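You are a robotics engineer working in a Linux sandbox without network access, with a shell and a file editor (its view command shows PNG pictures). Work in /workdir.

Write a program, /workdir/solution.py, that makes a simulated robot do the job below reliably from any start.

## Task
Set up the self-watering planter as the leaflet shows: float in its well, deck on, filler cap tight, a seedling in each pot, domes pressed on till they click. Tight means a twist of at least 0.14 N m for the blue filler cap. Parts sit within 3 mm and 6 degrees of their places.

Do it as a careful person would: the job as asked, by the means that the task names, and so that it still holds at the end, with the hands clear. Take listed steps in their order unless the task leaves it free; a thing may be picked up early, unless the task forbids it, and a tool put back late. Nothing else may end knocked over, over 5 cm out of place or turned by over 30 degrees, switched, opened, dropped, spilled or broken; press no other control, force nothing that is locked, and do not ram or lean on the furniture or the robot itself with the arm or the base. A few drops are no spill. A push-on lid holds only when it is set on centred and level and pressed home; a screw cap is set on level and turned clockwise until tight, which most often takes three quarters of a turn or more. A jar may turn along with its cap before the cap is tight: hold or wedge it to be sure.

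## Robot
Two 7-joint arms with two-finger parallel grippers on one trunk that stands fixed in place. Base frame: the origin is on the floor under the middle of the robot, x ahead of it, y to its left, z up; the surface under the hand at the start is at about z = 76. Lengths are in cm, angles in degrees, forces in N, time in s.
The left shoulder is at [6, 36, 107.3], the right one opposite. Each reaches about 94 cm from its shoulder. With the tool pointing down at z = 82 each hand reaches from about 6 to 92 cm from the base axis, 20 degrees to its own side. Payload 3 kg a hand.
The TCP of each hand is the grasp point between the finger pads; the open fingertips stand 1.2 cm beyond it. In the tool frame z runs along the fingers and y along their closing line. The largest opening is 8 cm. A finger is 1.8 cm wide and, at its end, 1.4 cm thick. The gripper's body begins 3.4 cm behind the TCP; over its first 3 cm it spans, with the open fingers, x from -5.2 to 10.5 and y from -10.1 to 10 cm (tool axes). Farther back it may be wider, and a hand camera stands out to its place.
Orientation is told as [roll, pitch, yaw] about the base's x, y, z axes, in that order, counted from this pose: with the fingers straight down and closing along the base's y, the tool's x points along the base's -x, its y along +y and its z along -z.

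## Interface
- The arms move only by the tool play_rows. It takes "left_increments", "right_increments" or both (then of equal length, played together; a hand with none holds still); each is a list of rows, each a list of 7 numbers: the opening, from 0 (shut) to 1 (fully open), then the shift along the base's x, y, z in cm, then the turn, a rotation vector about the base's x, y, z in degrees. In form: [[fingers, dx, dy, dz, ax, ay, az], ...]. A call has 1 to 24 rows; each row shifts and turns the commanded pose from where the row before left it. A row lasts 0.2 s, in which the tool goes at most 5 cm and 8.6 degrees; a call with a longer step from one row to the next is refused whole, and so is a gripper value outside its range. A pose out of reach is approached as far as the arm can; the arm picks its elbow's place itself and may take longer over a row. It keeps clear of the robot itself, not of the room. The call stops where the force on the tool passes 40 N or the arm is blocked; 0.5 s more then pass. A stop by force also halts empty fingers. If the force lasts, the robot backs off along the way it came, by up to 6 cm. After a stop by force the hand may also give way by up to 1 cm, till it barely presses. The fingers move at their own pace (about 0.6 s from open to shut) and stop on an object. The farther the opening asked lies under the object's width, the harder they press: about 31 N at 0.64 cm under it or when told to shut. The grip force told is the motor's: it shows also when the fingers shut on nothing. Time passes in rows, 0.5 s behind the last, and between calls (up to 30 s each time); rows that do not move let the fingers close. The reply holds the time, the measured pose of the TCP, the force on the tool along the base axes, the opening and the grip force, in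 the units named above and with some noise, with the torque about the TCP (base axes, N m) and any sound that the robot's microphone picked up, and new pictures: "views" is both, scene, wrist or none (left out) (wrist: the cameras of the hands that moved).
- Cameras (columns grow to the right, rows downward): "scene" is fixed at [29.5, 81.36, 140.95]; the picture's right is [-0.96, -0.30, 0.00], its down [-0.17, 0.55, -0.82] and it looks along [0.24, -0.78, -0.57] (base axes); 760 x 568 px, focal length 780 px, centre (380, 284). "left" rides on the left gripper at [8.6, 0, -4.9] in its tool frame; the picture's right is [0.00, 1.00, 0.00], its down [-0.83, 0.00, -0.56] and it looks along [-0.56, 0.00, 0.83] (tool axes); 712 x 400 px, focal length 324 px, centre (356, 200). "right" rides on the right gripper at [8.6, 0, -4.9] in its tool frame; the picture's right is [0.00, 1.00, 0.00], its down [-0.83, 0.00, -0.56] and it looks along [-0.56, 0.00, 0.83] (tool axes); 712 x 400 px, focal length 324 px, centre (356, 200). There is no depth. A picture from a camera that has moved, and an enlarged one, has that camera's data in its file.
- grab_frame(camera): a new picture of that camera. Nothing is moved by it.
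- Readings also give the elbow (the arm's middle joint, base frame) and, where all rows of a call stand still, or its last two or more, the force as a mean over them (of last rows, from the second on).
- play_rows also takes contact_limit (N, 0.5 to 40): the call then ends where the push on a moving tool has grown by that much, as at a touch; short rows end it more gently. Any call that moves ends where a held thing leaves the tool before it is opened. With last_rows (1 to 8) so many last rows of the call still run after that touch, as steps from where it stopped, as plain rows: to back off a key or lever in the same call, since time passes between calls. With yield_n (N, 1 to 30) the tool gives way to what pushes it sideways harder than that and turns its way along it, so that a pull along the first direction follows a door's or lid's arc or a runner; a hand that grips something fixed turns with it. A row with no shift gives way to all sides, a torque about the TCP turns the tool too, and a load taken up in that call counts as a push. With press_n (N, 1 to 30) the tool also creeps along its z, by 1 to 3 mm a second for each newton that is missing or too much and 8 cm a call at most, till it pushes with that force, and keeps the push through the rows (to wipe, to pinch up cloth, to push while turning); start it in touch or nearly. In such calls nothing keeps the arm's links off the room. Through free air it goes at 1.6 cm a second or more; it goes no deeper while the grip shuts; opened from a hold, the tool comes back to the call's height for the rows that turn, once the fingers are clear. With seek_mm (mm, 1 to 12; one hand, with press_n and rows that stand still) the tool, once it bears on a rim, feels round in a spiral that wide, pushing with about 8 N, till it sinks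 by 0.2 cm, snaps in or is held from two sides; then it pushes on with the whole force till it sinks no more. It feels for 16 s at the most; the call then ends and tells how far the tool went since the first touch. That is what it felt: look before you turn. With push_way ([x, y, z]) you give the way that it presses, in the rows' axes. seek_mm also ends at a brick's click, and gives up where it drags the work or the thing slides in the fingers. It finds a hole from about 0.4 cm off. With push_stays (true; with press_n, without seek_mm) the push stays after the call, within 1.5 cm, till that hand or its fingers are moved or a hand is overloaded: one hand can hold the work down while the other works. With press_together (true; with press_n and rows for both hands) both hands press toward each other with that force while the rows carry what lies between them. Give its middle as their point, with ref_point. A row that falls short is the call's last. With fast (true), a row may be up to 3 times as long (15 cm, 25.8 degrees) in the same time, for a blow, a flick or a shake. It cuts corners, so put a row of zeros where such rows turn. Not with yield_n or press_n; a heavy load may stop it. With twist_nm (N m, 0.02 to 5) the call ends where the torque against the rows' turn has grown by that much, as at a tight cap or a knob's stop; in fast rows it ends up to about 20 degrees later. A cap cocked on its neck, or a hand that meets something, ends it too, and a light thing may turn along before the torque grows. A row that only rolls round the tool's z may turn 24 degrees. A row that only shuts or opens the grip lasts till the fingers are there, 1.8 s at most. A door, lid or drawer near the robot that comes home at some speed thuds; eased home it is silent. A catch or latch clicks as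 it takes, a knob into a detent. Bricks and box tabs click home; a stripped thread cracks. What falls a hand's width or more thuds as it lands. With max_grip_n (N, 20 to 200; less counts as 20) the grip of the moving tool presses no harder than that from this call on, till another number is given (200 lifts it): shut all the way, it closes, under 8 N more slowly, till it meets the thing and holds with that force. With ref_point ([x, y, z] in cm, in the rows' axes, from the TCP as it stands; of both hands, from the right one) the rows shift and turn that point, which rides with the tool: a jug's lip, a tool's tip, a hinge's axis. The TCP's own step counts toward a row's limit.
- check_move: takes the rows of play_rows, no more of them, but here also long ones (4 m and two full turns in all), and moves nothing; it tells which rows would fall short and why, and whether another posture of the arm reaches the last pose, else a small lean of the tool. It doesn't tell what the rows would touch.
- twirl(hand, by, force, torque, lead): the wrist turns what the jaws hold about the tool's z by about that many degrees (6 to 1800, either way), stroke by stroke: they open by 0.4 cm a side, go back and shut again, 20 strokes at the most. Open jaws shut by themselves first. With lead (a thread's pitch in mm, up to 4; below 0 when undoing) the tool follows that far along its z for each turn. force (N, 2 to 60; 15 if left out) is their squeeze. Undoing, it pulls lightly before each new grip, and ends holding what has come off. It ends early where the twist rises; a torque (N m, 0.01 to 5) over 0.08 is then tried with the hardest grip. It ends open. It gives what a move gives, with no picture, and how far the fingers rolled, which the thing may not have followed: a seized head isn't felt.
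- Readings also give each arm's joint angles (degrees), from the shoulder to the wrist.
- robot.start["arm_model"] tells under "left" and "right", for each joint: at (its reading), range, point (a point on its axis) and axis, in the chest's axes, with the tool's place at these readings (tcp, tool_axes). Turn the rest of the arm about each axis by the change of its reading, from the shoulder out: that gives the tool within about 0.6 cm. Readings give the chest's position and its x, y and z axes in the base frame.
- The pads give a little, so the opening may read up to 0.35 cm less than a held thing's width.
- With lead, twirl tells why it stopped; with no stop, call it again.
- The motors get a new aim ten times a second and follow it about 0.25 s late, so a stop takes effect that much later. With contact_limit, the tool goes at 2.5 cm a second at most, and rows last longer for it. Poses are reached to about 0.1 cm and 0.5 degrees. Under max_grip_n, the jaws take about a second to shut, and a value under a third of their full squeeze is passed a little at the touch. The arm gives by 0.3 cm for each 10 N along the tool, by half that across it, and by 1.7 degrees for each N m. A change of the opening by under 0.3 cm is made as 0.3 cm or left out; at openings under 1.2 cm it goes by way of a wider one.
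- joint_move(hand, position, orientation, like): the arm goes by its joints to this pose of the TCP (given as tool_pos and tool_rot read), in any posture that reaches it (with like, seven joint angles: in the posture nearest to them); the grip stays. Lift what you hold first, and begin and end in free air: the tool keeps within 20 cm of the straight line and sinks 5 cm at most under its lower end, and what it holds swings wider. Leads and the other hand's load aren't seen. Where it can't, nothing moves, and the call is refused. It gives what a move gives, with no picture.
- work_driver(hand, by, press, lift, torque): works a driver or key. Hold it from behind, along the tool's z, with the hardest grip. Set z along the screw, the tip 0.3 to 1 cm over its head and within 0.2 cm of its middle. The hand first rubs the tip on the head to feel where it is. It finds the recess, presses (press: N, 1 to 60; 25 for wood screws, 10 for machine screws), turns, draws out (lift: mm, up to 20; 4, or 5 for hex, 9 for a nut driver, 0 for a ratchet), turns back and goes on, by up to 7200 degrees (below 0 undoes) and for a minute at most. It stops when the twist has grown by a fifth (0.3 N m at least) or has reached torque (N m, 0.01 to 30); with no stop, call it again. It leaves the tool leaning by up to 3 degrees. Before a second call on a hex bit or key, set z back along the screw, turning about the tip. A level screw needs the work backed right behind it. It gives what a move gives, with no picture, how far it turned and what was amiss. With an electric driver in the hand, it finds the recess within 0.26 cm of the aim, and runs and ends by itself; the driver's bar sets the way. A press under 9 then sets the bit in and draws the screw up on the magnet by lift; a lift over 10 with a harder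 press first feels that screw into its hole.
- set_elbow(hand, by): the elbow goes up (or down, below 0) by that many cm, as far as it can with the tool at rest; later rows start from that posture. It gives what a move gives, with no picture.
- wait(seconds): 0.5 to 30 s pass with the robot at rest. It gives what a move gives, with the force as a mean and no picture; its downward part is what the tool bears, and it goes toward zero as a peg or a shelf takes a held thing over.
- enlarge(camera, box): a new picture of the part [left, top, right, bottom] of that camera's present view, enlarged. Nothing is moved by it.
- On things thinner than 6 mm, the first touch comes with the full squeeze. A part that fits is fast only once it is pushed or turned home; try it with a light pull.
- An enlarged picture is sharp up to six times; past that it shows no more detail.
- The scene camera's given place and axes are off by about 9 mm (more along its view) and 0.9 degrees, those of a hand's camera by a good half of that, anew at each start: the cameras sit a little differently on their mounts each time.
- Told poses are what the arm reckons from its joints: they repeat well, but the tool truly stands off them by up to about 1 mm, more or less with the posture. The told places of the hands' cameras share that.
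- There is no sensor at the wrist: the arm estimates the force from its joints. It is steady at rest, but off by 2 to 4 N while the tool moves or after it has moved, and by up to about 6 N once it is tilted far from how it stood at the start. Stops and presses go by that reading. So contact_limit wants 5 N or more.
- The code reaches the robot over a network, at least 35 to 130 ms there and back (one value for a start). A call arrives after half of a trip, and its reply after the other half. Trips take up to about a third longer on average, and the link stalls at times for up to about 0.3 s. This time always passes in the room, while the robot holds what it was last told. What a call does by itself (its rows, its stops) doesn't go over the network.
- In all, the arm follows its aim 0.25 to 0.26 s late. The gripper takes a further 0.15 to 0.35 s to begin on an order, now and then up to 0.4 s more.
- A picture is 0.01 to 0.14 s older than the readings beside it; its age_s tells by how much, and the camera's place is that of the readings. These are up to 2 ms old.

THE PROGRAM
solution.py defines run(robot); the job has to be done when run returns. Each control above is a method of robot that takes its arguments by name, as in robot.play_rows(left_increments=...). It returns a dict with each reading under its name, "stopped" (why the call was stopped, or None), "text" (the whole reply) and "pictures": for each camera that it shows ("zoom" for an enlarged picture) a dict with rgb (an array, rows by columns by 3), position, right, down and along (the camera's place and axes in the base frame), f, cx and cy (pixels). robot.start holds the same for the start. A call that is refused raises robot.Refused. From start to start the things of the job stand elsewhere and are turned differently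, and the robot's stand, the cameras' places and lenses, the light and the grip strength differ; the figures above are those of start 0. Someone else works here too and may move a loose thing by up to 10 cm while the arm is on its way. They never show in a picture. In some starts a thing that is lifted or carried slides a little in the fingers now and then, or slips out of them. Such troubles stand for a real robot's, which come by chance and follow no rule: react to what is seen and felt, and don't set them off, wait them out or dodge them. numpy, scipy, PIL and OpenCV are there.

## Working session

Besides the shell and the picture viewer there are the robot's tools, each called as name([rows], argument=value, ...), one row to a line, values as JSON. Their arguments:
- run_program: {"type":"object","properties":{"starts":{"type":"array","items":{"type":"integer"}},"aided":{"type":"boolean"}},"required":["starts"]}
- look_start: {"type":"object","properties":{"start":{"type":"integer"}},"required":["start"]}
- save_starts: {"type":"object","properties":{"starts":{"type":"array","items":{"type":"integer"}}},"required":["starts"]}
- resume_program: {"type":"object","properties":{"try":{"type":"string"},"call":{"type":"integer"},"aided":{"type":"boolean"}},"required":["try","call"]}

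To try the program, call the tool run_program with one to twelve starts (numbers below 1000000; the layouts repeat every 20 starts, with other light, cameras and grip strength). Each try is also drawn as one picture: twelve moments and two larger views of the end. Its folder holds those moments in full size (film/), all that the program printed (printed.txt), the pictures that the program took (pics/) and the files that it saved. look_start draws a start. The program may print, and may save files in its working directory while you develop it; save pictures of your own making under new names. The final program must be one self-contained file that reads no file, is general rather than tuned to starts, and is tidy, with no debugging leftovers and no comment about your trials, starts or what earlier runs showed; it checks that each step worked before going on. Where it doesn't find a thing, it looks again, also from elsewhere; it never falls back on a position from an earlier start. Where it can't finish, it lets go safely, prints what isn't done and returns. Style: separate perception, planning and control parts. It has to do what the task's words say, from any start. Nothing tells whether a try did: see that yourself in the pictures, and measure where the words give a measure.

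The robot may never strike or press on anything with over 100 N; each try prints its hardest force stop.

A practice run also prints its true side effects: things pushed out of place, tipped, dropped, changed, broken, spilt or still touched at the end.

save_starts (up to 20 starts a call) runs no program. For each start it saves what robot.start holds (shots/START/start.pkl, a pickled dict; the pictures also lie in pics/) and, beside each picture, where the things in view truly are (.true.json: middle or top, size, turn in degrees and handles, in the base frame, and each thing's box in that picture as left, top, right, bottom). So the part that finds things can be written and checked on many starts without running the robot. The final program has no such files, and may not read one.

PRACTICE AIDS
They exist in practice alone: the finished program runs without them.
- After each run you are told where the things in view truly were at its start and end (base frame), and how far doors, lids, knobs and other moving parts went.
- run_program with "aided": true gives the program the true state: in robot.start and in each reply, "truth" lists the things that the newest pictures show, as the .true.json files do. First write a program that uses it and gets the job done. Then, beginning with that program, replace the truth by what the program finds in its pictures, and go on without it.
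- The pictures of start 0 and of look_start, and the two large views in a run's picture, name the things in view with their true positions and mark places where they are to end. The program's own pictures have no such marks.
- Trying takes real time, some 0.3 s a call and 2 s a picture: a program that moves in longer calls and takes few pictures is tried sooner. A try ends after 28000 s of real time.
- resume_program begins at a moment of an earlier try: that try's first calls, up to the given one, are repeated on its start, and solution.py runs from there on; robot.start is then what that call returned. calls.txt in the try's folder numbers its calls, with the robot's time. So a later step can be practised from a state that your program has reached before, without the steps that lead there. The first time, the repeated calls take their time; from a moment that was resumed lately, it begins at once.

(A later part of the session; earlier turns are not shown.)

run_program(starts=[200,201,202,203,204,205,206,207])

```text
start 200: the program ran to its end; ended at 839 s after 491 calls; force stops 0; side effects: none; picture: runs/048_start200/film.png
truly, at the start (base frame, cm): white planter trough middle [51.3, 5.0, 80.0], turned -90.0 degrees; cork float middle [71.0, -14.3, 78.8], turned -167.0 degrees; green planter deck middle [62.3, 5.0, 79.3], turned -90.0 degrees; small clay pot middle [48.1, 32.7, 79.1], turned -141.0 degrees; basil seedling plug middle [48.1, 22.5, 80.4], turned -80.0 degrees; small clay pot middle [55.4, 33.2, 79.1], turned -166.0 degrees; basil seedling plug middle [56.5, 24.0, 80.4], turned -90.0 degrees; small clay pot middle [63.7, 31.2, 79.1], turned -90.0 degrees; basil seedling plug middle [62.3, 25.2, 80.4], turned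 123.0 degrees; clear dome middle [49.3, -21.2, 79.4], turned -90.0 degrees; clear dome middle [63.6, -13.0, 79.4], turned 180.0 degrees; clear dome middle [56.2, -14.0, 79.4], turned 150.0 degrees; blue filler cap middle [70.7, -23.1, 76.7], turned -70.0 degrees; soda stand head middle [83.0, -3.0, 114.5], slid to 0.0 (shut 0.0, open 15.0); soda bottle middle [82.0, -16.0, 85.7], turned 90.0 degrees; soda siphon stand middle [86.3, -3.0, 98.0], turned -90.0 degrees
truly, at the end (base frame, cm): white planter trough middle [51.4, 5.0, 80.0], turned -90.0 degrees; green planter deck middle [51.3, 5.0, 83.4], turned -90.0 degrees; small clay pot middle [51.4, 13.9, 81.9], turned -126.0 degrees; basil seedling plug middle [51.2, 1.0, 83.6], turned -80.0 degrees; small clay pot middle [51.4, 7.4, 81.9], turned 178.0 degrees; basil seedling plug middle [51.3, 13.9, 83.6], turned -90.0 degrees; small clay pot middle [51.3, 1.0, 81.9], turned -59.0 degrees; basil seedling plug middle [51.3, 7.3, 83.6], turned 123.0 degrees; clear dome middle [51.4, 13.9, 86.3], turned -90.0 degrees; clear dome middle [51.4, 7.4, 86.3], turned -135.0 degrees; clear dome middle [51.3, 1.0, 86.3], turned -165.0 degrees; blue filler cap middle [51.3, -5.4, 84.1], turned -69.0 degrees; music box lid middle [56.8, -73.0, 84.0], turned to -0.0 degrees (shut 0.0, open 100.0); coffee pot middle [57.0, -36.3, 80.5], turned 90.0 degrees; candle snuffer middle [57.7, 66.3, 78.2], turned -92.0 degrees; music box middle [57.0, -73.0, 79.7], turned -90.0 degrees
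truly, parts that move: soda stand head slides from 0 (shut) to 150 (open) mm: 0 at the start, 0 to 0 on the way, 0 at the end; music box lid turns from 0 (shut) to 100 (open) degrees: -0 at the start, -0 to -0 on the way, -0 at the end; coffee mill crank turns from 0 (shut) to 360 (open) degrees: 0 at the start, 0 to 0 on the way, 0 at the end; soda siphon stand gas button slides from 0 (shut) to 6 (open) mm: -0 at the start, -0 to -0 on the way, -0 at the end; lighter trigger slides from 0 (shut) to 3 (open) mm: -0 at the start, -0 to -0 on the way, -0 at the end
The planter is set up.

start 201: the program ran to its end; ended at 817 s after 489 calls; force stops 0; side effects: none; picture: runs/048_start201/film.png
truly, at the start (base frame, cm): white planter trough middle [51.3, -10.0, 80.0], turned -90.0 degrees; cork float middle [72.0, -14.1, 78.8], turned 16.0 degrees; green planter deck middle [62.3, -10.0, 79.3], turned -90.0 degrees; small clay pot middle [47.6, 16.7, 79.1], turned -144.0 degrees; basil seedling plug middle [49.3, 9.0, 80.4], turned -90.0 degrees; small clay pot middle [56.0, 19.7, 79.1], turned -81.0 degrees; basil seedling plug middle [54.7, 9.3, 80.4], turned 149.0 degrees; small clay pot middle [63.7, 16.2, 79.1], turned -90.0 degrees; basil seedling plug middle [63.7, 9.0, 80.4], turned -90.0 degrees; clear dome middle [44.8, -29.5, 79.0], turned -100.0 degrees; clear dome middle [70.2, -33.4, 78.3], turned -105.0 degrees; clear dome middle [60.2, -35.4, 79.4], turned -23.0 degrees; blue filler cap middle [53.4, -36.4, 77.8], turned 23.0 degrees; coffee pot middle [57.0, -51.3, 80.5], turned 90.0 degrees; planter leaflet middle [76.4, 10.6, 89.3], turned -90.0 degrees; soda stand head middle [83.0, -18.0, 114.5], slid to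 0.0 (shut 0.0, open 15.0)
truly, at the end (base frame, cm): white planter trough middle [51.4, -10.0, 80.0], turned -90.0 degrees; green planter deck middle [51.4, -10.0, 83.4], turned -90.0 degrees; small clay pot middle [51.4, -1.1, 81.9], turned -128.0 degrees; basil seedling plug middle [51.2, -14.1, 83.6], turned -90.0 degrees; small clay pot middle [51.3, -7.6, 81.9], turned -65.0 degrees; basil seedling plug middle [51.2, -7.7, 83.6], turned 134.0 degrees; small clay pot middle [51.2, -14.0, 81.9], turned -135.0 degrees; basil seedling plug middle [51.3, -1.2, 83.6], turned -90.0 degrees; clear dome middle [51.3, -7.6, 86.3], turned -161.0 degrees; clear dome middle [51.2, -14.0, 86.3], turned -75.0 degrees; clear dome middle [51.4, -1.1, 86.3], turned -38.0 degrees; blue filler cap middle [51.3, -20.4, 84.1], turned 22.0 degrees; lighter trigger middle [51.5, 55.6, 78.8], slid to -0.0 (shut 0.0, open 0.3); candle lighter middle [51.3, 54.1, 77.2], turned -100.0 degrees; coffee pot middle [57.0, -51.3, 80.5], turned 90.0 degrees; candle snuffer middle [57.7, 51.3, 78.2], turned -92.0 degrees
truly, parts that move: soda stand head slides from 0 (shut) to 150 (open) mm: 0 at the start, 0 to 0 on the way, 0 at the end; lighter trigger slides from 0 (shut) to 3 (open) mm: -0 at the start, -0 to -0 on the way, -0 at the end; soda siphon stand gas button slides from 0 (shut) to 6 (open) mm: -0 at the start, -0 to -0 on the way, -0 at the end; coffee mill crank turns from 0 (shut) to 360 (open) degrees: 0 at the start, 0 to 0 on the way, 0 at the end
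The planter is set up.

start 202: the program ran to its end; ended at 894 s after 544 calls; force stops 0; side effects: none; picture: runs/048_start202/film.png
truly, at the start (base frame, cm): white planter trough middle [66.3, 0.0, 80.0], turned -90.0 degrees; cork float middle [72.1, -26.2, 79.9], turned 17.0 degrees; green planter deck middle [77.3, 0.0, 79.3], turned -90.0 degrees; small clay pot middle [58.3, 29.3, 78.0], turned -90.0 degrees; basil seedling plug middle [63.3, 21.3, 80.4], turned -100.0 degrees; small clay pot middle [69.0, 32.7, 78.0], turned -34.0 degrees; basil seedling plug middle [71.8, 17.7, 80.4], turned 101.0 degrees; small clay pot middle [78.7, 26.2, 79.1], turned -90.0 degrees; basil seedling plug middle [78.7, 19.0, 80.4], turned -90.0 degrees; clear dome middle [61.9, -24.2, 79.4], turned 2.0 degrees; clear dome middle [84.2, -19.2, 78.3], turned -140.0 degrees; clear dome middle [87.2, -7.7, 78.3], turned 97.0 degrees; blue filler cap middle [69.1, -17.0, 77.8], turned 162.0 degrees; coffee pot middle [72.0, -41.3, 80.5], turned 90.0 degrees; potting work board middle [71.5, 0.0, 77.1], turned -90.0 degrees
truly, at the end (base frame, cm): white planter trough middle [66.4, 0.1, 80.0], turned -90.0 degrees; green planter deck middle [66.4, 0.1, 83.4], turned -90.0 degrees; small clay pot middle [66.3, -4.0, 81.9], turned 139.0 degrees; basil seedling plug middle [66.4, 2.4, 83.6], turned -84.0 degrees; small clay pot middle [66.4, 2.5, 81.9], turned 59.0 degrees; basil seedling plug middle [66.4, 8.8, 83.6], turned 100.0 degrees; small clay pot middle [66.5, 8.8, 81.9], turned -89.0 degrees; basil seedling plug middle [66.2, -3.9, 83.6], turned -75.0 degrees; clear dome middle [66.5, 8.8, 86.3], turned 17.0 degrees; clear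 dome middle [66.4, 2.5, 86.3], turned -109.0 degrees; clear dome middle [66.3, -4.0, 86.3], turned -157.0 degrees; blue filler cap middle [66.3, -10.3, 84.1], turned -108.0 degrees; lighter trigger middle [66.5, 65.6, 78.8], slid to -0.0 (shut 0.0, open 0.3)
truly, parts that move: lighter trigger slides from 0 (shut) to 3 (open) mm: -0 at the start, -0 to -0 on the way, -0 at the end; soda stand head slides from 0 (shut) to 150 (open) mm: 0 at the start, 0 to 0 on the way, 0 at the end; coffee mill crank turns from 0 (shut) to 360 (open) degrees: 0 at the start, 0 to 0 on the way, 0 at the end
The planter is set up.

start 203: the program ran to its end; ended at 908 s after 534 calls; force stops 0; side effects: none; picture: runs/048_start203/film.png
truly, at the start (base frame, cm): white planter trough middle [56.1, -10.3, 80.0], turned -90.0 degrees; cork float middle [74.8, -14.1, 78.8], turned 162.0 degrees; green planter deck middle [67.1, -10.2, 79.3], turned -90.0 degrees; small clay pot middle [53.2, 18.3, 79.1], turned -19.0 degrees; basil seedling plug middle [54.0, 8.7, 80.4], turned -90.0 degrees; small clay pot middle [61.1, 16.0, 79.1], turned -90.0 degrees; basil seedling plug middle [61.2, 8.8, 80.4], turned -90.0 degrees; small clay pot middle [68.3, 16.0, 79.1], turned -90.0 degrees; basil seedling plug middle [68.4, 8.8, 80.4], turned -90.0 degrees; clear dome middle [56.1, -32.5, 79.4], turned -23.0 degrees; clear dome middle [64.6, -31.8, 79.4], turned -121.0 degrees; clear dome middle [73.9, -33.8, 78.9], turned -160.0 degrees; blue filler cap middle [73.8, -22.3, 76.7], turned 101.0 degrees; planter leaflet middle [81.4, 10.6, 89.3], turned -90.0 degrees; coffee pot middle [62.0, -51.3, 80.5], turned 90.0 degrees; candle snuffer middle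 [62.7, 51.3, 78.2], turned -92.0 degrees
truly, at the end (base frame, cm): white planter trough middle [56.1, -10.3, 80.0], turned -90.0 degrees; green planter deck middle [56.1, -10.3, 83.4], turned -90.0 degrees; small clay pot middle [56.2, -1.4, 81.9], turned -9.0 degrees; basil seedling plug middle [56.2, -14.2, 83.6], turned -82.0 degrees; small clay pot middle [56.2, -7.9, 81.9], turned -91.0 degrees; basil seedling plug middle [56.2, -7.9, 83.6], turned -102.0 degrees; small clay pot middle [56.2, -14.2, 81.9], turned -75.0 degrees; basil seedling plug middle [56.2, -1.3, 83.6], turned -90.0 degrees; clear dome middle [56.2, -1.4, 86.3], turned -53.0 degrees; clear dome middle [56.2, -7.9, 86.3], turned -77.0 degrees; clear dome middle [56.2, -14.2, 86.3], turned -98.0 degrees; blue filler cap middle [56.1, -20.7, 84.1], turned 101.0 degrees; lighter trigger middle [56.6, 55.5, 78.8], slid to -0.0 (shut 0.0, open 0.3); candle lighter middle [56.3, 54.1, 77.2], turned -100.0 degrees; coffee pot middle [62.0, -51.3, 80.5], turned 90.0 degrees; candle snuffer middle [62.7, 51.3, 78.2], turned -92.0 degrees
truly, parts that move: soda stand head slides from 0 (shut) to 150 (open) mm: 0 at the start, 0 to 0 on the way, 0 at the end; lighter trigger slides from 0 (shut) to 3 (open) mm: -0 at the start, -0 to -0 on the way, -0 at the end; coffee mill crank turns from 0 (shut) to 360 (open) degrees: 0 at the start, 0 to 0 on the way, 0 at the end
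To put pot 1 in: the pot slipped out of the fingers.
The planter is set up.

start 204: the program ran to its end; ended at 1032 s after 617 calls; force stops 0; side effects: none; picture: runs/048_start204/film.png
truly, at the start (base frame, cm): white planter trough middle [52.4, 0.7, 80.0], turned 90.0 degrees; cork float middle [62.6, -29.9, 79.9], turned -48.0 degrees; green planter deck middle [67.3, 0.0, 79.3], turned -90.0 degrees; small clay pot middle [51.7, 33.7, 78.0], turned -156.0 degrees; basil seedling plug middle [45.8, 23.4, 77.6], turned 68.0 degrees; small clay pot middle [58.7, 34.3, 78.0], turned -4.0 degrees; basil seedling plug middle [63.3, 16.6, 80.4], turned 178.0 degrees; small clay pot middle [68.7, 26.2, 79.1], turned -90.0 degrees; basil seedling plug middle [61.5, 24.9, 80.4], turned -11.0 degrees; clear dome middle [49.6, -27.3, 79.0], turned 34.0 degrees; clear dome middle [76.0, -30.5, 78.3], turned -135.0 degrees; clear dome middle [75.8, -12.6, 78.3], turned 56.0 degrees; blue filler cap middle [72.1, -20.2, 77.6], turned 126.0 degrees; coffee pot middle [62.0, -41.3, 80.5], turned 90.0 degrees; soda stand head middle [88.0, -8.0, 114.5], slid to 0.0 (shut 0.0, open 15.0); planter leaflet middle [81.4, 20.6, 89.3], turned -90.0 degrees
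truly, at the end (base frame, cm): white planter trough middle [55.1, 1.0, 80.0], turned 91.0 degrees; green planter deck middle [55.2, 0.9, 83.4], turned 91.0 degrees; small clay pot middle [55.3, -1.5, 81.9], turned 116.0 degrees; basil seedling plug middle [55.0, 5.0, 83.6], turned 134.0 degrees; small clay pot middle [55.1, 4.9, 81.9], turned 132.0 degrees; basil seedling plug middle [55.2, -7.9, 83.6], turned 180.0 degrees; small clay pot middle [55.3, -7.8, 81.9], turned -89.0 degrees; basil seedling plug middle [55.4, -1.5, 83.6], turned -15.0 degrees; clear dome middle [55.3, -7.8, 86.3], turned 35.0 degrees; clear dome middle [55.3, -1.5, 86.3], turned 118.0 degrees; clear dome middle [55.1, 4.9, 86.3], turned 117.0 degrees; blue filler cap middle [55.1, 11.3, 84.1], turned -49.0 degrees; lighter trigger middle [56.6, 65.5, 78.8], slid to -0.0 (shut 0.0, open 0.3); candle lighter middle [56.3, 64.1, 77.2], turned -100.0 degrees; coffee pot middle [62.0, -41.3, 80.5], turned 90.0 degrees; candle snuffer middle [62.7, 61.3, 78.2], turned -92.0 degrees
truly, parts that move: soda stand head slides from 0 (shut) to 150 (open) mm: 0 at the start, 0 to 0 on the way, 0 at the end; lighter trigger slides from 0 (shut) to 3 (open) mm: -0 at the start, -0 to -0 on the way, -0 at the end; music box lid turns from 0 (shut) to 100 (open) degrees: -0 at the start, -0 to -0 on the way, -0 at the end; coffee mill crank turns from 0 (shut) to 360 (open) degrees: 0 at the start, 0 to 0 on the way, 0 at the end
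The planter is set up.

start 205: the program ran to its end; ended at 838 s after 503 calls; force stops 0; side effects: none; picture: runs/048_start205/film.png
truly, at the start (base frame, cm): white planter trough middle [61.3, 10.0, 80.0], turned -90.0 degrees; cork float middle [80.6, -6.2, 78.8], turned 119.0 degrees; green planter deck middle [72.3, 10.0, 79.3], turned -90.0 degrees; small clay pot middle [52.7, 31.7, 78.0], turned -82.0 degrees; basil seedling plug middle [60.4, 26.6, 80.4], turned -96.0 degrees; small clay pot middle [66.5, 36.2, 79.1], turned -90.0 degrees; basil seedling plug middle [66.9, 30.6, 80.4], turned 11.0 degrees; small clay pot middle [73.7, 36.2, 79.1], turned -90.0 degrees; basil seedling plug middle [73.7, 29.0, 80.4], turned -90.0 degrees; clear dome middle [54.7, -20.6, 78.9], turned -110.0 degrees; clear dome middle [67.0, -12.1, 79.4], turned -10.0 degrees; clear dome middle [73.4, -6.8, 79.4], turned -85.0 degrees; blue filler cap middle [78.5, 2.0, 76.7], turned 92.0 degrees; soda stand head middle [93.0, 2.0, 114.5], slid to 0.0 (shut 0.0, open 15.0); soda siphon stand gas button middle [93.0, 2.0, 117.0], slid to -0.0 (shut 0.0, open 0.6); coffee pot middle [67.0, -31.3, 80.5], turned 90.0 degrees
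truly, at the end (base frame, cm): white planter trough middle [61.4, 9.9, 80.0], turned -90.0 degrees; green planter deck middle [61.3, 9.9, 83.4], turned -90.0 degrees; small clay pot middle [61.3, 5.8, 81.9], turned -70.0 degrees; basil seedling plug middle [61.3, 5.9, 83.6], turned -65.0 degrees; small clay pot middle [61.3, 18.6, 81.9], turned -45.0 degrees; basil seedling plug middle [61.1, 12.2, 83.6], turned 10.0 degrees; small clay pot middle [61.2, 12.2, 81.9], turned -46.0 degrees; basil seedling plug middle [61.3, 18.6, 83.6], turned -95.0 degrees; clear dome middle [61.2, 12.2, 86.3], turned -154.0 degrees; clear dome middle [61.3, 5.8, 86.3], turned 50.0 degrees; clear dome middle [61.3, 18.6, 86.3], turned -84.0 degrees; blue filler cap middle [61.3, -0.5, 84.1], turned -116.0 degrees; music box lid middle [66.8, -68.0, 84.0], turned to -0.0 degrees (shut 0.0, open 100.0)
truly, parts that move: soda stand head slides from 0 (shut) to 150 (open) mm: 0 at the start, 0 to 0 on the way, 0 at the end; soda siphon stand gas button slides from 0 (shut) to 6 (open) mm: -0 at the start, -0 to -0 on the way, -0 at the end; music box lid turns from 0 (shut) to 100 (open) degrees: -0 at the start, -0 to -0 on the way, -0 at the end; coffee mill crank turns from 0 (shut) to 360 (open) degrees: 0 at the start, 0 to 0 on the way, 0 at the end; lighter trigger slides from 0 (shut) to 3 (open) mm: -0 at the start, -0 to -0 on the way, -0 at the end
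The planter is set up.

start 206: the program ran to its end; ended at 617 s after 256 calls; force stops 0; side effects: none; picture: runs/048_start206/film.png
truly, at the start (base frame, cm): white planter trough middle [49.1, -5.2, 80.0], turned 93.0 degrees; cork float middle [68.9, -19.3, 78.8], turned 64.0 degrees; green planter deck middle [62.3, -5.0, 79.3], turned -90.0 degrees; small clay pot middle [49.3, 21.2, 79.1], turned -90.0 degrees; basil seedling plug middle [41.0, 13.5, 77.6], turned -91.0 degrees; small clay pot middle [56.5, 21.2, 79.1], turned -90.0 degrees; basil seedling plug middle [56.5, 14.0, 80.4], turned -90.0 degrees; small clay pot middle [63.7, 21.2, 79.1], turned -90.0 degrees; basil seedling plug middle [63.7, 14.0, 80.4], turned -90.0 degrees; clear dome middle [51.1, -28.7, 79.4], turned 20.0 degrees; clear dome middle [59.4, -24.9, 79.4], turned 92.0 degrees; clear dome middle [67.2, -33.8, 79.0], turned -176.0 degrees; blue filler cap middle [68.8, -26.4, 76.7], turned 106.0 degrees; planter leaflet middle [76.4, 15.6, 89.3], turned -90.0 degrees; coffee pot middle [57.0, -46.3, 80.5], turned 90.0 degrees; soda bottle middle [82.0, -26.0, 85.7], turned 90.0 degrees
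truly, at the end (base frame, cm): white planter trough middle [49.1, -5.2, 80.0], turned 93.0 degrees; cork float middle [48.5, 5.2, 80.7], turned 49.0 degrees; green planter deck middle [55.5, -5.2, 83.0], turned 3.0 degrees; small clay pot middle [49.3, 21.2, 79.1], turned -90.0 degrees; basil seedling plug middle [41.0, 13.5, 77.6], turned -91.0 degrees; small clay pot middle [56.5, 21.2, 79.1], turned -90.0 degrees; basil seedling plug middle [56.5, 14.0, 80.4], turned -90.0 degrees; small clay pot middle [63.7, 21.2, 79.1], turned -90.0 degrees; basil seedling plug middle [63.7, 14.0, 80.4], turned -90.0 degrees; clear dome middle [51.1, -28.7, 79.4], turned 20.0 degrees; clear dome middle [59.4, -24.9, 79.4], turned 92.0 degrees; clear dome middle [67.2, -33.8, 79.0], turned -176.0 degrees; blue filler cap middle [68.8, -26.4, 76.7], turned 106.0 degrees; lighter trigger middle [51.6, 60.5, 78.8], slid to -0.0 (shut 0.0, open 0.3); candle lighter middle [51.3, 59.1, 77.2], turned -100.0 degrees; coffee pot middle [57.0, -46.3, 80.5], turned 90.0 degrees
truly, parts that move: soda stand head slides from 0 (shut) to 150 (open) mm: 0 at the start, 0 to 0 on the way, 0 at the end; coffee mill crank turns from 0 (shut) to 360 (open) degrees: 0 at the start, 0 to 0 on the way, 0 at the end; lighter trigger slides from 0 (shut) to 3 (open) mm: -0 at the start, -0 to -0 on the way, -0 at the end
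To put the deck on: the deck slipped out of the fingers.
To put the deck on: the deck is not to be found.
To put the deck on: the deck is not to be found.
To put the deck on: the deck is not to be found.
To put the deck on: the deck is not to be found.
To put the deck on: the deck is not to be found.
To put the deck on: the deck is not to be found.
To put the deck on: the deck is not to be found.
To put the deck on: the deck is not to be found.
To put the deck on: the deck is not to be found.
Not done: put the deck on; screw the filler cap tight; put pot 1 in; put pot 2 in; put pot 3 in; put seedling 1 in; put seedling 2 in; put seedling 3 in; press dome 1 on; press dome 2 on; press dome 3 on; look it all over.

start 207: the program ran to its end; ended at 839 s after 495 calls; force stops 0; side effects: none; picture: runs/048_start207/film.png
truly, at the start (base frame, cm): white planter trough middle [51.3, 10.0, 80.0], turned -90.0 degrees; cork float middle [53.8, -9.8, 79.9], turned 79.0 degrees; green planter deck middle [62.3, 10.0, 79.3], turned -90.0 degrees; small clay pot middle [46.7, 37.8, 79.1], turned 87.0 degrees; basil seedling plug middle [49.3, 29.0, 80.4], turned -90.0 degrees; small clay pot middle [56.5, 36.2, 79.1], turned -90.0 degrees; basil seedling plug middle [56.5, 29.0, 80.4], turned -90.0 degrees; small clay pot middle [63.7, 36.2, 79.1], turned -90.0 degrees; basil seedling plug middle [63.7, 29.0, 80.4], turned -90.0 degrees; clear dome middle [47.2, -21.8, 78.9], turned 78.0 degrees; clear dome middle [61.0, -14.5, 79.4], turned -62.0 degrees; clear dome middle [69.8, -17.4, 78.3], turned 169.0 degrees; blue filler cap middle [68.6, -7.1, 76.7], turned 160.0 degrees; soda stand head middle [83.0, 2.0, 114.5], slid to 0.0 (shut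 0.0, open 15.0); soda bottle middle [82.0, -11.0, 85.7], turned 90.0 degrees; soda siphon stand middle [86.2, 2.0, 98.0], turned -90.0 degrees
truly, at the end (base frame, cm): white planter trough middle [51.3, 10.0, 80.0], turned -90.0 degrees; green planter deck middle [51.3, 10.0, 83.4], turned -90.0 degrees; small clay pot middle [51.3, 18.8, 81.9], turned 101.0 degrees; basil seedling plug middle [51.2, 12.4, 83.6], turned -91.0 degrees; small clay pot middle [51.3, 12.4, 81.9], turned -90.0 degrees; basil seedling plug middle [51.3, 18.8, 83.6], turned -90.0 degrees; small clay pot middle [51.2, 6.1, 81.9], turned -119.0 degrees; basil seedling plug middle [51.1, 6.1, 83.6], turned -90.0 degrees; clear dome middle [51.3, 18.8, 86.3], turned 93.0 degrees; clear dome middle [51.3, 12.4, 86.3], turned -31.0 degrees; clear dome middle [51.2, 6.1, 86.3], turned -146.0 degrees; blue filler cap middle [51.2, -0.4, 84.1], turned 161.0 degrees; music box lid middle [56.8, -68.0, 84.0], turned to -0.0 degrees (shut 0.0, open 100.0); music box middle [57.0, -68.0, 79.7], turned -90.0 degrees; music box crank middle [58.0, -70.7, 80.0], turned to 0.0 degrees (shut 0.0, open 360.0); lighter trigger middle [51.5, 75.6, 78.8], slid to -0.0 (shut 0.0, open 0.3)
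truly, parts that move: soda stand head slides from 0 (shut) to 150 (open) mm: 0 at the start, 0 to 0 on the way, 0 at the end; music box lid turns from 0 (shut) to 100 (open) degrees: -0 at the start, -0 to -0 on the way, -0 at the end; coffee mill crank turns from 0 (shut) to 360 (open) degrees: 0 at the start, 0 to 0 on the way, 0 at the end; soda siphon stand gas button slides from 0 (shut) to 6 (open) mm: -0 at the start, -0 to -0 on the way, -0 at the end; lighter trigger slides from 0 (shut) to 3 (open) mm: -0 at the start, -0 to -0 on the way, -0 at the end; music box crank turns from 0 (shut) to 360 (open) degrees: 0 at the start, 0 to 0 on the way, 0 at the end
The planter is set up.
```

View /workdir/runs/048_start206/film.png

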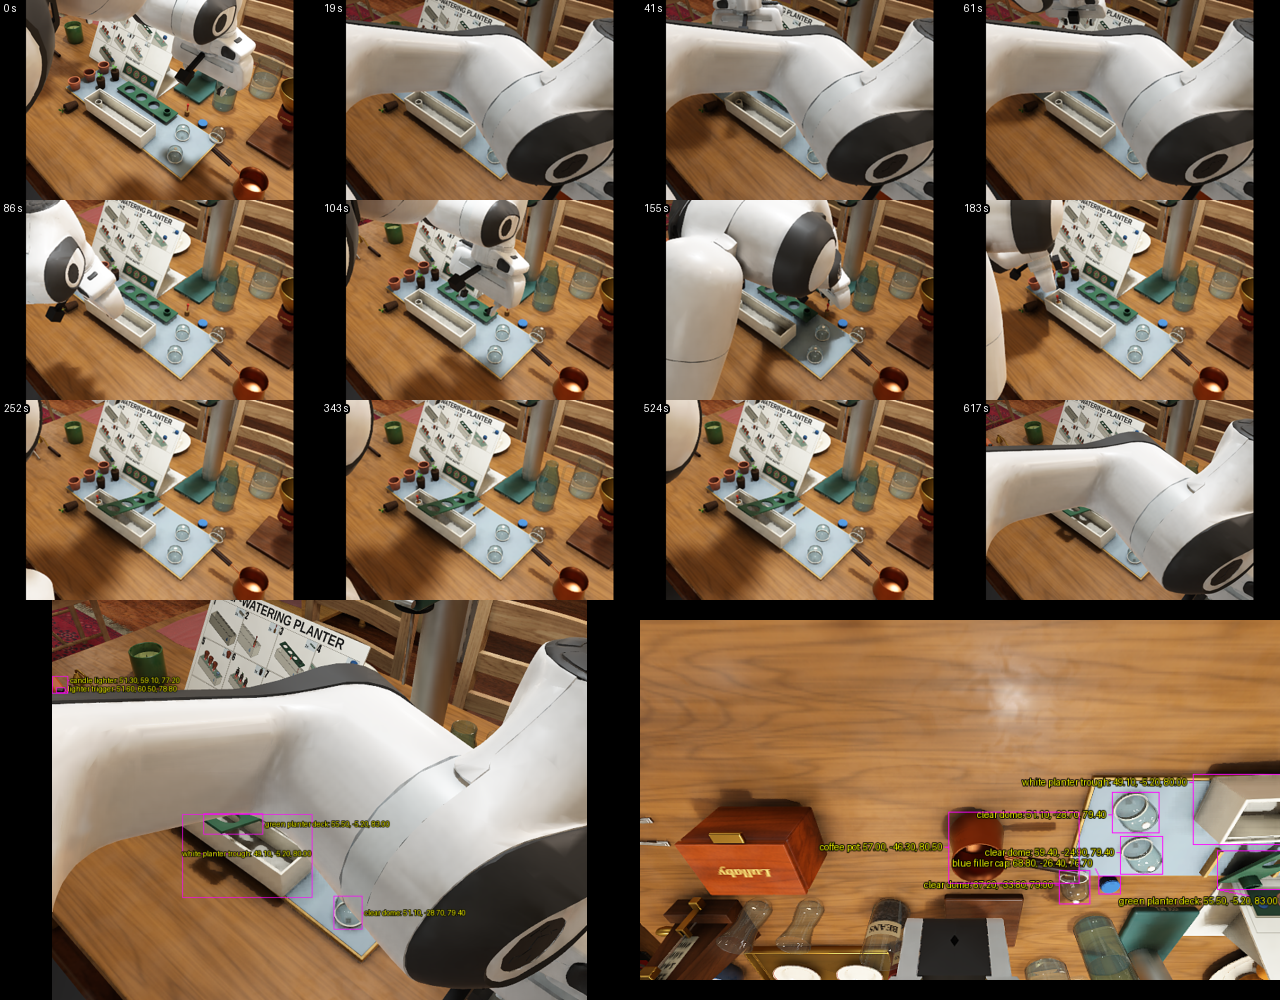

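```bash
cd /workdir && cat src/24_search.py; ls runs/048_start206 runs/048_start206/pics | head -20; cat dev/replay.py
```

```text
# ======================================================================================================
# Perception: finding things, by trying the ways in which they can rest
# ======================================================================================================

TABLE_Z, PAD = 76.0, 0.3
SURE, LIKELY = 0.72, 0.46
FAINT = {PLUG: 0.36}  # less will do for a seedling, whose dark soil shows poorly against its shadow


def axis_rotations(step):
    """Rotations that point a round thing's axis in all directions, about that many degrees apart."""
    rotations = []
    for tilt in np.linspace(0, 180, int(round(180 / step)) + 1):
        for way in np.linspace(0, 360, max(1, int(round(360 / step * np.sin(np.radians(tilt))))), endpoint=False):
            rotations.append(tilted(tilt, way))
    return rotations


def yawed(yaws, roll=0.0):
    return list(turn(np.outer(yaws, EZ)) @ turn(roll * EX))


def best_of(things):
    return max(things, key=lambda thing: thing.score)


class Ground:
    """The height of the table, or of the given things on it, all over the place of work."""

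    CELL, LOW, HIGH = 0.25, np.array([10.0, -80.0]), np.array([120.0, 80.0])

    def __init__(self, things=(), height=TABLE_Z):
        self.heights = np.full(((self.HIGH - self.LOW) / self.CELL).astype(int), height, np.float32)
        for thing in things:
            shape = thing.shape
            inside = grid(*(np.linspace(a + 0.05, b - 0.05, int((b - a) / 0.2) + 1)
                            for a, b in zip(shape.low, shape.high)))
            points = thing.pose.to_world(inside[shape.distance(inside) < 0.05])
            np.maximum.at(self.heights, self.cells(points), points[:, 2] + 0.05)

    def cells(self, points):
        index = ((points[..., :2] - self.LOW) / self.CELL).astype(int).clip(0, np.array(self.heights.shape) - 1)
        return index[..., 0], index[..., 1]

    def under(self, points):
        return self.heights[self.cells(points)]

    def rest(self, shape, R, spots):
        """The origins of the shape, so turned, when it is let down with its middle over each spot."""
        skin = (shape.skin - shape.middle) @ R.T
        skin = skin[skin[:, 2] < skin[:, 2].min() + 2.5]
        skin = skin[::len(skin) // 60 + 1]
        z = (self.under(spots[:, None] + 0.93 * skin[:, :2]) - skin[:, 2]).max(axis=1)
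        return np.c_[spots, z] - R @ shape.middle


class Search:
    """Looks for one kind of thing in some pictures."""

    def __init__(self, shape, views, ground, others=()):
        self.shape, self.views, self.ground, self.others = shape, views, ground, list(others)

    def scores(self, R, places, tolerance, others=()):
        """Colour and edge scores, from 0 to 1, of the shape at each place."""
        thing = Thing(self.shape, Pose(places[len(places) // 2], R))
        shifts = places - thing.pose.p
        likeness, shown = sum(view.colour_scores(thing, shifts, tolerance) for view in self.views).swapaxes(0, 1)
        colour = np.prod(0.05 + 0.95 * likeness / (shown + 0.1), axis=0)
        if tolerance > 1:
            return colour, colour
        met, tried = zip(*(view.edge_scores(thing, shifts, tolerance, others) for view in self.views))
        return colour, sum(met) / (sum(tried) + 15)

    def scan(self, rotations, centre, half, tolerance):
        """The best resting pose for each rotation, near that centre, with its score; the best come first."""
        spots = grid(span(half, tolerance), span(half, tolerance)) + centre[:2]
        found = []
        for R in rotations:
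            places = self.ground.rest(self.shape, R, spots)
            colour, edges = self.scores(R, places, tolerance)
            score = colour ** 0.3 * edges ** 0.7
            found.append((score.max(), Pose(places[score.argmax()], R)))
        return sorted(found, key=lambda entry: -entry[0])

    def fitted(self, belief, reach=0.45):
        """The thing, fitted to the edges from that belief, with its match and score from 0 to 1."""
        thing = Thing(self.shape, belief.pose)
        near = [other for other in self.others if other.distance(thing.middle) < 12 + norm(self.shape.high)]
        fit = Fit([thing], self.views, near, [belief]).run(*np.geomspace(reach, 0.12, 4))
        colour, edges = self.scores(thing.pose.R, thing.pose.p[None], 0.15, near)
        thing.match = float(np.sqrt(edges[0] * fit.support()))
        thing.score = float(colour[0] ** 0.2 * thing.match ** 0.8)
        return thing

    def polish(self, pose, tilt, height=0.2):
        return self.fitted(Belief(pose, (1, 1, height), (tilt, tilt, 10)))

    def near(self, pose, tilt, half=0.9, height=0.08):
        """The thing close to that pose, at about the same height. Long edges are easily taken for their neighbours."""
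        def likeliest(poses):
            return max((self.polish(Pose([*start.p[:2], pose.p[2]], pose.R), tilt, height) for start in poses),
                       key=lambda thing: thing.certainty + thing.match - 0.08 * norm(thing.pose.p - pose.p))

        shifts = grid(span(half, 0.15), span(half, 0.15), (0,))
        colour, edges = self.scores(pose.R, pose.p + shifts, 0.15, self.others)
        starts = {len(shifts) // 2, edges.argmax(), np.argmax(colour ** 0.2 * edges ** 0.8)}
        found = likeliest(pose.shifted(shifts[i]) for i in sorted(starts))
        if found.match < SURE and not self.shape.round:
            found = likeliest(found.pose @ Pose(by) for by in grid(span(0.3, 0.3), span(0.3, 0.3), (0,)))
        return found

    def nudged(self, poses, shifts, tolerance):
        """Of those poses, each under each of the shifts, the one that meets the pictures best."""
        found = []
        for pose in poses:
            colour, edges = self.scores(pose.R, pose.p + shifts, tolerance, self.others)
            score = colour ** 0.2 * edges ** 0.8
            found.append((score.max(), pose.shifted(shifts[score.argmax()])))
        return max(found, key=lambda entry: entry[0])[1]

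    def held(self, pose, tool):
        """The thing between the fingers: as expected, or slid and turned about their closing line.

        One picture tells depth poorly, so the thing counts as unmoved unless it shows beside its place.
        """
        def fitted(start, shift, turned, axes=tool.R):
            return self.fitted(Belief(start, shift, (0.1, turned, 0.1 if self.shape.round else 2), axes))

        sight = tool.to_local(pose.to_world(self.shape.middle)) - tool.to_local(self.views[0].eye.p)
        axes = tool.R @ turn(np.degrees(np.arctan2(sight[0], sight[2])) * EY)
        thing = fitted(pose, (0.1, 0.05, 0.004), 0.1, axes) if self.shape.round else fitted(pose, 0.1, 0.1)
        slid, turned = fitted(pose, (0.15, 0.05, 0.1), 0.1), fitted(pose, (0.15, 0.05, 0.1), 4.0)
        if abs((thing.pose.p - pose.p) @ axes[:, 0]) > 0.2 or slid.match > thing.match + 0.1:
            thing = slid
        if turned.match > slid.match + 0.04 and angle_between(turned.pose.axis, pose.axis) > 2.5:
            thing = turned
        if thing.match < 0.75:
            pivot = tool.along(PAD)
            poses = [pivot @ Pose(R=turn(by * EY)) @ pivot.inverse() @ pose for by in span(40, 4)]
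            starts = [self.nudged(poses, grid(span(1.4, 0.2), (0,), span(1.4, 0.2)) @ tool.R.T, 0.2)]
            if self.shape is DECK:  # its long edges are easily taken for each other
                starts += [start.shifted(-drop * EZ) for start in poses for drop in (0, 0.45, 0.9)]
            far = max((fitted(start, (0.15, 0.05, 0.1), 4.0) for start in starts), key=lambda fit: fit.match)
            if far.match > max(thing.match + 0.08, slid.match + 0.08, 0.55):
                return far
        return thing

    def best(self, poses, *tilts):
        return best_of(self.polish(pose, tilt) for pose in poses for tilt in tilts)

    def long_thing(self, centre, half, tilts=(0.3,), roll=0.0):
        """The best place for a long thing, level but for that roll about its length, anywhere near that centre."""
        found = [entry for quarter in centre[:2] + half / 2 * grid((-1, 1), (-1, 1))
                 for yaws, tolerance in ((range(0, 360, 10), 2.0), (range(0, 180, 5), 1.0))
                 for entry in self.scan(yawed(yaws, roll), quarter, half / 2, tolerance)[:3]]
        for count, yaws, reach, tolerance in ((24, span(7.5, 2.5), 2.4, 0.6), (6, span(2, 1), 0.9, 0.3)):
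            found = [self.scan(yawed(pose.yaw + yaws, roll), pose.to_world(self.shape.middle), reach, tolerance)[0]
                     for _, pose in found[:count]]
            found.sort(key=lambda entry: -entry[0])
        pose = self.best([pose for _, pose in found[:3]], *tilts).pose
        variants = [Pose(R=turn(180 * EZ)), Pose(), Pose(0.45 * EY), Pose(-0.45 * EY)]
        R = yawed([pose.yaw], roll)[0]
        resting = Pose(self.ground.rest(self.shape, R, pose.to_world(self.shape.middle)[None, :2])[0], R)
        return self.best([start @ variant for start in (pose, resting) for variant in variants], max(tilts))

    def fallen_thing(self, centre, half, found):
        """A long thing that may have fallen, and lean or lie upside down; found is the best guess so far."""
        for roll in sorted(span(80, 20), key=abs):
            if roll == 0 or found.certainty < 0.6:
                found = best_of([found, self.long_thing(centre, half, (10,) if roll else (0.3, 4), roll)])
        for _ in range(3):
            if found.score < SURE:
                jolts = [Pose(z * EZ, turn([roll, pitch, 0]))
                         for roll, pitch, z in grid((-10, 0, 10), (-5, 0, 5), (-0.5, 0.5))]
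                found = best_of([found, *(self.fitted(Belief(found.pose @ jolt)) for jolt in jolts)])
        upturned = self.polish(found.pose @ Pose(0.5 * EZ, turn(180 * EX)), 4)
        return upturned if upturned.score > found.score + 0.09 else found

    def round_thing(self, centre, half=2.4, again=True):
        """The best pose for a round part near that centre: standing, or else in any way that it can lie."""
        standing = self.polish(self.scan([np.eye(3)], centre, half, 0.3)[0][1], 4)
        if standing.pose.tilt < 6:
            foot = self.ground.rest(self.shape, np.eye(3), standing.middle[None, :2])[0]
            upright = self.polish(Pose(foot), 0.03, 0.08)
            standing = upright if upright.score > standing.score - 0.06 else standing
        if standing.score > SURE and standing.pose.tilt < 1:
            return standing
        lying = self.best([pose for _, pose in self.scan(axis_rotations(18)[1:], centre, half, 0.4)[:5]], 12)
        lying = best_of([lying, self.polish(lying.pose @ Pose(self.shape.height * EZ, turn(180 * EX)), 12)])
        thing = lying if lying.score > standing.score + (0.02 if lying.pose.tilt > 7 else 0.08) else standing
        if again and thing.score > 0.3 and abs(thing.middle - centre)[:2].max() > half - 0.5:
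            return best_of([thing, self.round_thing(thing.middle, half, False)])
        return thing

    def spots(self, low, high, count):
        """The places where the shape's own colours gather in all pictures, the clearest first."""
        xy = grid(np.arange(low[0], high[0], 0.8), np.arange(low[1], high[1], 0.8))
        points = np.vstack([np.c_[xy, self.ground.under(xy) + z] for z in np.linspace(0.9, self.shape.height - 0.9, 3)])
        name = self.shape.patches[0][0]
        white = [other for other in self.others if other.shape in (TROUGH, LEAFLET) and name == "white line"]
        total, seen = np.zeros(len(points)), np.zeros(len(points))
        for view in self.views:
            level = 1 + int(view.f > 500)
            clear = view.clear_of(view.fingers + white, level)
            scale = view.f * max(-view.eye.axis[2], 0.5) / max(view.eye.p[2] - TABLE_Z - 2, 10)
            blur = max(0.6 * self.shape.radius * scale / 2 ** level, 1)
            here, around = (cv2.GaussianBlur(view.colour(name, level, scale) * clear, (0, 0), n * blur) for n in (1, 3))
            votes = (here - around).clip(0) * (1 - around) ** 4
            row, column, inside = view.cells(points, np.zeros((1, 3)), level)
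            inside &= clear[row, column]
            total += (np.log(votes[row, column] + 0.02) * inside)[0]
            seen += inside[0]
        votes = np.exp((total + np.log(0.02)) / (seen + 1))
        for other in self.others:
            votes[other.distance(points) < (1.5 if other.shape is LEAFLET else 0.3)] = 0
        found = []
        while len(found) < count and votes.max() > 0.03:
            found.append(points[votes.argmax()])
            votes[norm((points - found[-1])[:, :2]) < 3.2] = 0
        return found


def calibrate(things, views, others):
    """Finds how the cameras sit on their mounts, from things that many of their pictures show."""
    def aligned(view, half):
        shifts = grid(span(half, 0.2), span(half, 0.2), span(half, 0.6)) @ view.eye.R.T
        return shifts[np.argmax(sum(view.edge_scores(thing, shifts, 0.2, others, 200)[0] for thing in things))]

    views = [view for view in views if sum(len(view.outline(thing, others)[0]) for thing in things) > 130 * len(things)]
    beliefs = [Belief(thing.pose, (0.5, 0.5, 0.15), (0.5, 0.5, 3)) for thing in things]
    fit = Fit(things, views, others, beliefs, {view.camera for view in views})
    for half in (1.3, 0.6):
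        fit.shifts = np.array([aligned(view, half) for view in views]).reshape(-1, 3)
        fit.run(0.3)
    return fit.run(0.25, 0.2, 0.15, 0.1, 0.1).support()


def clearest_views(views, point, others, count):
    """Those of the pictures that show the surroundings of that point best."""
    around = point + grid((-1.5, 1.5), (-1.5, 1.5), (0, 1.5))
    merits = [view.shows(around, others).mean() ** 2 * min(view.scale(point), 30) ** 0.5 for view in views]
    return [views[i] for i in np.argsort(merits)[::-1][:count] if merits[i] > 0.5]


runs/048_start206:
calls.txt
film
film.png
pics
printed.txt
solution.py

runs/048_start206/pics:
000_left.json
000_left.png
000_right.json
000_right.png
000_scene.json
000_scene.png
006_left.json
006_left.png
011_right.json
011_right.png
017_left.json
"replay.py RUN [own] [calls...] : runs the program against a logged try; draws the last fit made after each given call"
import sys,glob,os,pickle
os.environ['OMP_NUM_THREADS']='1';os.environ['OPENBLAS_NUM_THREADS']='1'
RUN=sorted(glob.glob(f'/workdir/runs/{sys.argv[1]}*'))[0];ARG=sys.argv[2:]
if 'own' in ARG: ARG.remove('own');exec(compile(open(RUN+'/solution.py').read(),'sol','exec'))
else:
    for _f in sorted(glob.glob('/workdir/src/[0-9]*.py'))+['/workdir/dev/hook.py']+['/workdir/dev/fault.py']*('fault' in ARG): exec(compile(open(_f).read(),_f,'exec'))
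_s=open('/workdir/dev/lib.py').read();exec(_s[_s.index('def draw'):])
WANT=[int(a) for a in ARG if a.isdigit()];FITS={};STATE={}
class End(BaseException): pass
class Replay:
    class Refused(Exception): pass
    def __init__(s): s.start,s.log=pickle.load(open(RUN+'/log.pkl','rb'));s.i=0
    def __getattr__(s,name):
        def call(**k):
            if s.i>=len(s.log) or (WANT and s.i>=max(WANT)): raise End
            while s.log[s.i][0]!=name or (name=='play_rows' and set(k)!=set(s.log[s.i][1])):
                if name=='check_move': return dict(text='every row is in reach')
                if name=='play_rows' and s.log[s.i][0]!='check_move' and not (s.log[s.i][0]=='play_rows' and len(s.log[s.i][1])==1): _LOG.append(None) if 0 else 0;return s.last
                s.i+=1;_LOG.append(('skip',))
                if s.i>=len(s.log): raise End
            r=s.log[s.i][2];s.i+=1
            if isinstance(r,str): raise s.Refused(r)
            if 'left_tool_pos' in r: s.last=r
            return {**r,'pictures':{c:{**p,'rgb':cv2.imdecode(p['rgb'],-1)} for c,p in r['pictures'].items()}}
        return call
def keep(r,s,*b):
    if len(_LOG) in WANT: FITS.setdefault((len(_LOG),s.shape.name,id(s.views[-1]),len(s.views)),[]).append((r,s.views,[Thing(o.shape,o.pose) for o in s.others]))
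after(Search,'fitted',keep)
after(Job,'__init__',lambda r,s,*a:STATE.update(job=s))
_T['echo']=True
if 'quiet' in ARG: _print=lambda *a:None
try: _run(Spy(Replay()))
except (End,RuntimeError): pass
import builtins;print=builtins.print
def overlays():
    ims=[]
    for k,c in FITS.items():
        t,vs,oth=max(c,key=lambda c:c[0].score)
        if len(vs)==1 or 'all' in ARG:
            for v in vs[-2:]:
                im=draw(v,[t],oth);cv2.putText(im,f'{k[0]} {k[1]} s{t.score:.2f} m{t.match:.2f} t{t.pose.tilt:.0f}',(4,16),0,.55,(255,255,0),2);ims.append(im)
    return ims
if WANT and sys.argv[0].endswith('replay.py'): save(overlays(),2,1 if len(FITS)<7 else .8)
```

```bash
cd /workdir && ls runs/048_start206/pics | grep png | tr '\n' ' '; echo; sed -n 112,150p runs/048_start206/calls.txt | cut -c1-200; cat dev/pic.py; cat dev/live.sh; cat dev/t46.py; cat dev/wd.py
```

```text
000_left.png 000_right.png 000_scene.png 006_left.png 011_right.png 017_left.png 020_left.png 024_left.png 027_left.png 031_left.png 034_left.png 035_zoom.png 039_left.png 040_zoom.png 043_left.png 044_zoom.png 048_left.png 049_zoom.png 052_left.png 056_left.png 059_left.png 064_left.png 070_right.png 074_right.png 077_right.png 080_right.png 084_right.png 088_right.png 089_zoom.png 092_right.png 093_zoom.png 097_right.png 098_zoom.png 101_right.png 102_zoom.png 106_right.png 109_right.png 113_right.png 118_right.png 125_right.png 126_zoom.png 130_zoom.png 141_zoom.png 142_right.png 150_right.png 154_right.png 155_zoom.png 158_zoom.png 175_right.png 178_right.png 182_right.png 185_right.png 189_right.png 192_right.png 195_right.png 199_right.png 203_right.png 206_right.png 209_right.png 212_right.png 216_right.png 219_right.png 222_right.png 225_right.png 229_right.png 232_right.png 235_right.png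 238_right.png 242_right.png 245_right.png 248_right.png 251_right.png 255_right.png 258_right.png 261_right.png 264_right.png 268_right.png 271_right.png 274_right.png 277_right.png 281_right.png 284_right.png 287_right.png 290_right.png 
112 160.2 s play_rows
113 161.2 s play_rows
114 162.2 s play_rows
115 164.2 s play_rows
116 166.2 s play_rows
117 166.6 s check_move
118 169.4 s play_rows
119 169.4 s enlarge
120 169.6 s grab_frame
121 171.6 s play_rows
122 172.5 s play_rows
123 173.5 s play_rows
124 178.7 s play_rows
125 180.1 s play_rows
126 182.5 s play_rows
127 182.5 s grab_frame
128 182.9 s check_move
129 185.3 s play_rows
130 185.4 s grab_frame
131 185.6 s enlarge
132 186.7 s play_rows
133 189.9 s play_rows
134 190.0 s enlarge
135 191.2 s play_rows
136 193.6 s play_rows
137 194.6 s play_rows
138 195.5 s play_rows
139 196.5 s play_rows
140 198.7 s play_rows
141 200.7 s play_rows
142 200.8 s check_move
143 204.9 s play_rows
144 206.4 s wait
145 206.6 s check_move
146 208.3 s play_rows
147 208.4 s check_move
148 211.8 s play_rows
149 211.9 s grab_frame
150 212.0 s check_move
"pic.py RUN calls... : shows the logged pictures"
import sys,pickle,cv2,numpy as np
s,log=pickle.load(open(f'/workdir/runs/{sys.argv[1]}/log.pkl','rb'))
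ims=[]
for n in map(int,sys.argv[2:]):
    while not (isinstance(log[n-1][2],dict) and log[n-1][2]['pictures']): n+=1
    p=next(iter(log[n-1][2]['pictures'].values()));im=cv2.imdecode(p['rgb'],-1)[...,:3].copy();im=cv2.resize(im,(712,400));cv2.putText(im,str(n),(4,18),0,.6,(255,255,0),2);ims.append(im);print(n,{k:v for k,v in p.items() if k!='rgb'})
ims+=[0*ims[0]]*(len(ims)%2 if len(ims)>1 else 0)
cv2.imwrite('/workdir/v/a.png',np.vstack([np.hstack(ims[i:i+2]) for i in range(0,len(ims),2)])[...,::-1])
#!/bin/bash
# live.sh RUN CALL [extra files] : builds a solution.py for resume_program that has the whole state of the logged try
cd /workdir && sed -e "s/RUN/$1/; s/CALL/$2/" dev/live.tpl > dev/live.py && sed 's/_T\[k\] > 4/_T[k] > 9/' dev/hook.py > dev/hook9.py && shift 2 && ./build.sh dev/hook9.py dev/live.py "$@"
"dump the world at a call: t46.py RUN call"
import sys
RUN0,N=sys.argv[1],int(sys.argv[2])
src=open('/workdir/dev/replay.py').read()
a,b=src.split("_T['echo']=True")
sys.argv=['x',RUN0,'quiet',str(N)]+sys.argv[3:]
exec(a);_p=print
exec("_T['echo']=True"+b)
j=STATE['job'];w=j.world;names={id(v):k for k,v in globals().items() if k.isupper()}
pickle.dump(dict(things=[(names[id(t.shape)],t.pose.p,t.pose.R,t in w.fitted) for t in w.things],level=w.level,seen=w.clutter.seen,bare=w.clutter.bare,explained=w.clutter.explained,
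  start=pickle.load(open(RUN+'/log.pkl','rb'))[0],arms=[(a.pose.p,a.pose.R,a.opening) for a in j.mover.arms]),open(f'/workdir/dev/wd_{RUN0}_{N}.pkl','wb'))
print(len(_LOG),[(t.name,t.middle.round(1)) for t in w.things])
import sys,glob,os,pickle,time
os.environ['OMP_NUM_THREADS']='1';os.environ['OPENBLAS_NUM_THREADS']='1'
for _f in sorted(glob.glob('/workdir/src/[0-9]*.py')): exec(compile(open(_f).read(),_f,'exec'))
_s=open('/workdir/dev/lib.py').read();exec(_s[_s.index('def draw'):])
np.set_printoptions(precision=2,suppress=True,linewidth=200)
def wload(f):
    d=pickle.load(open(f,'rb'));w=World();w.level=d['level']
    for n,p,R,fit in d['things']:
        t=Thing(globals()[n],Pose(p,R));w.things.append(t)
        if fit: w.fitted.append(t)
    w.fitted.sort(key=lambda t:t.shape is not TROUGH)
    c=w.clutter;c.seen,c.bare,c.explained=d['seen'],d['bare'],d['explained'];c.conclude([])
    class R: start=d['start']
    arms=[Arm(R,h) for h in HANDS]
    for a,(p,Rm,o) in zip(arms,d['arms']): a.pose=Pose(p,Rm);a.opening=a.order=o
    return w,Planner(w,arms),arms
def tt(arm,t):
    c=arm.kinematics.coordinates(t.p,t.R); return f'{c[:3].round(1)} y{c[6]:.0f} l{c[3:5].round()}'

def _routes(P,arm,goal,op):
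    arm.order=arm.opening=op; return [r.way for r in Router(P,arm,goal).routes()]
Planner.routes=_routes
```

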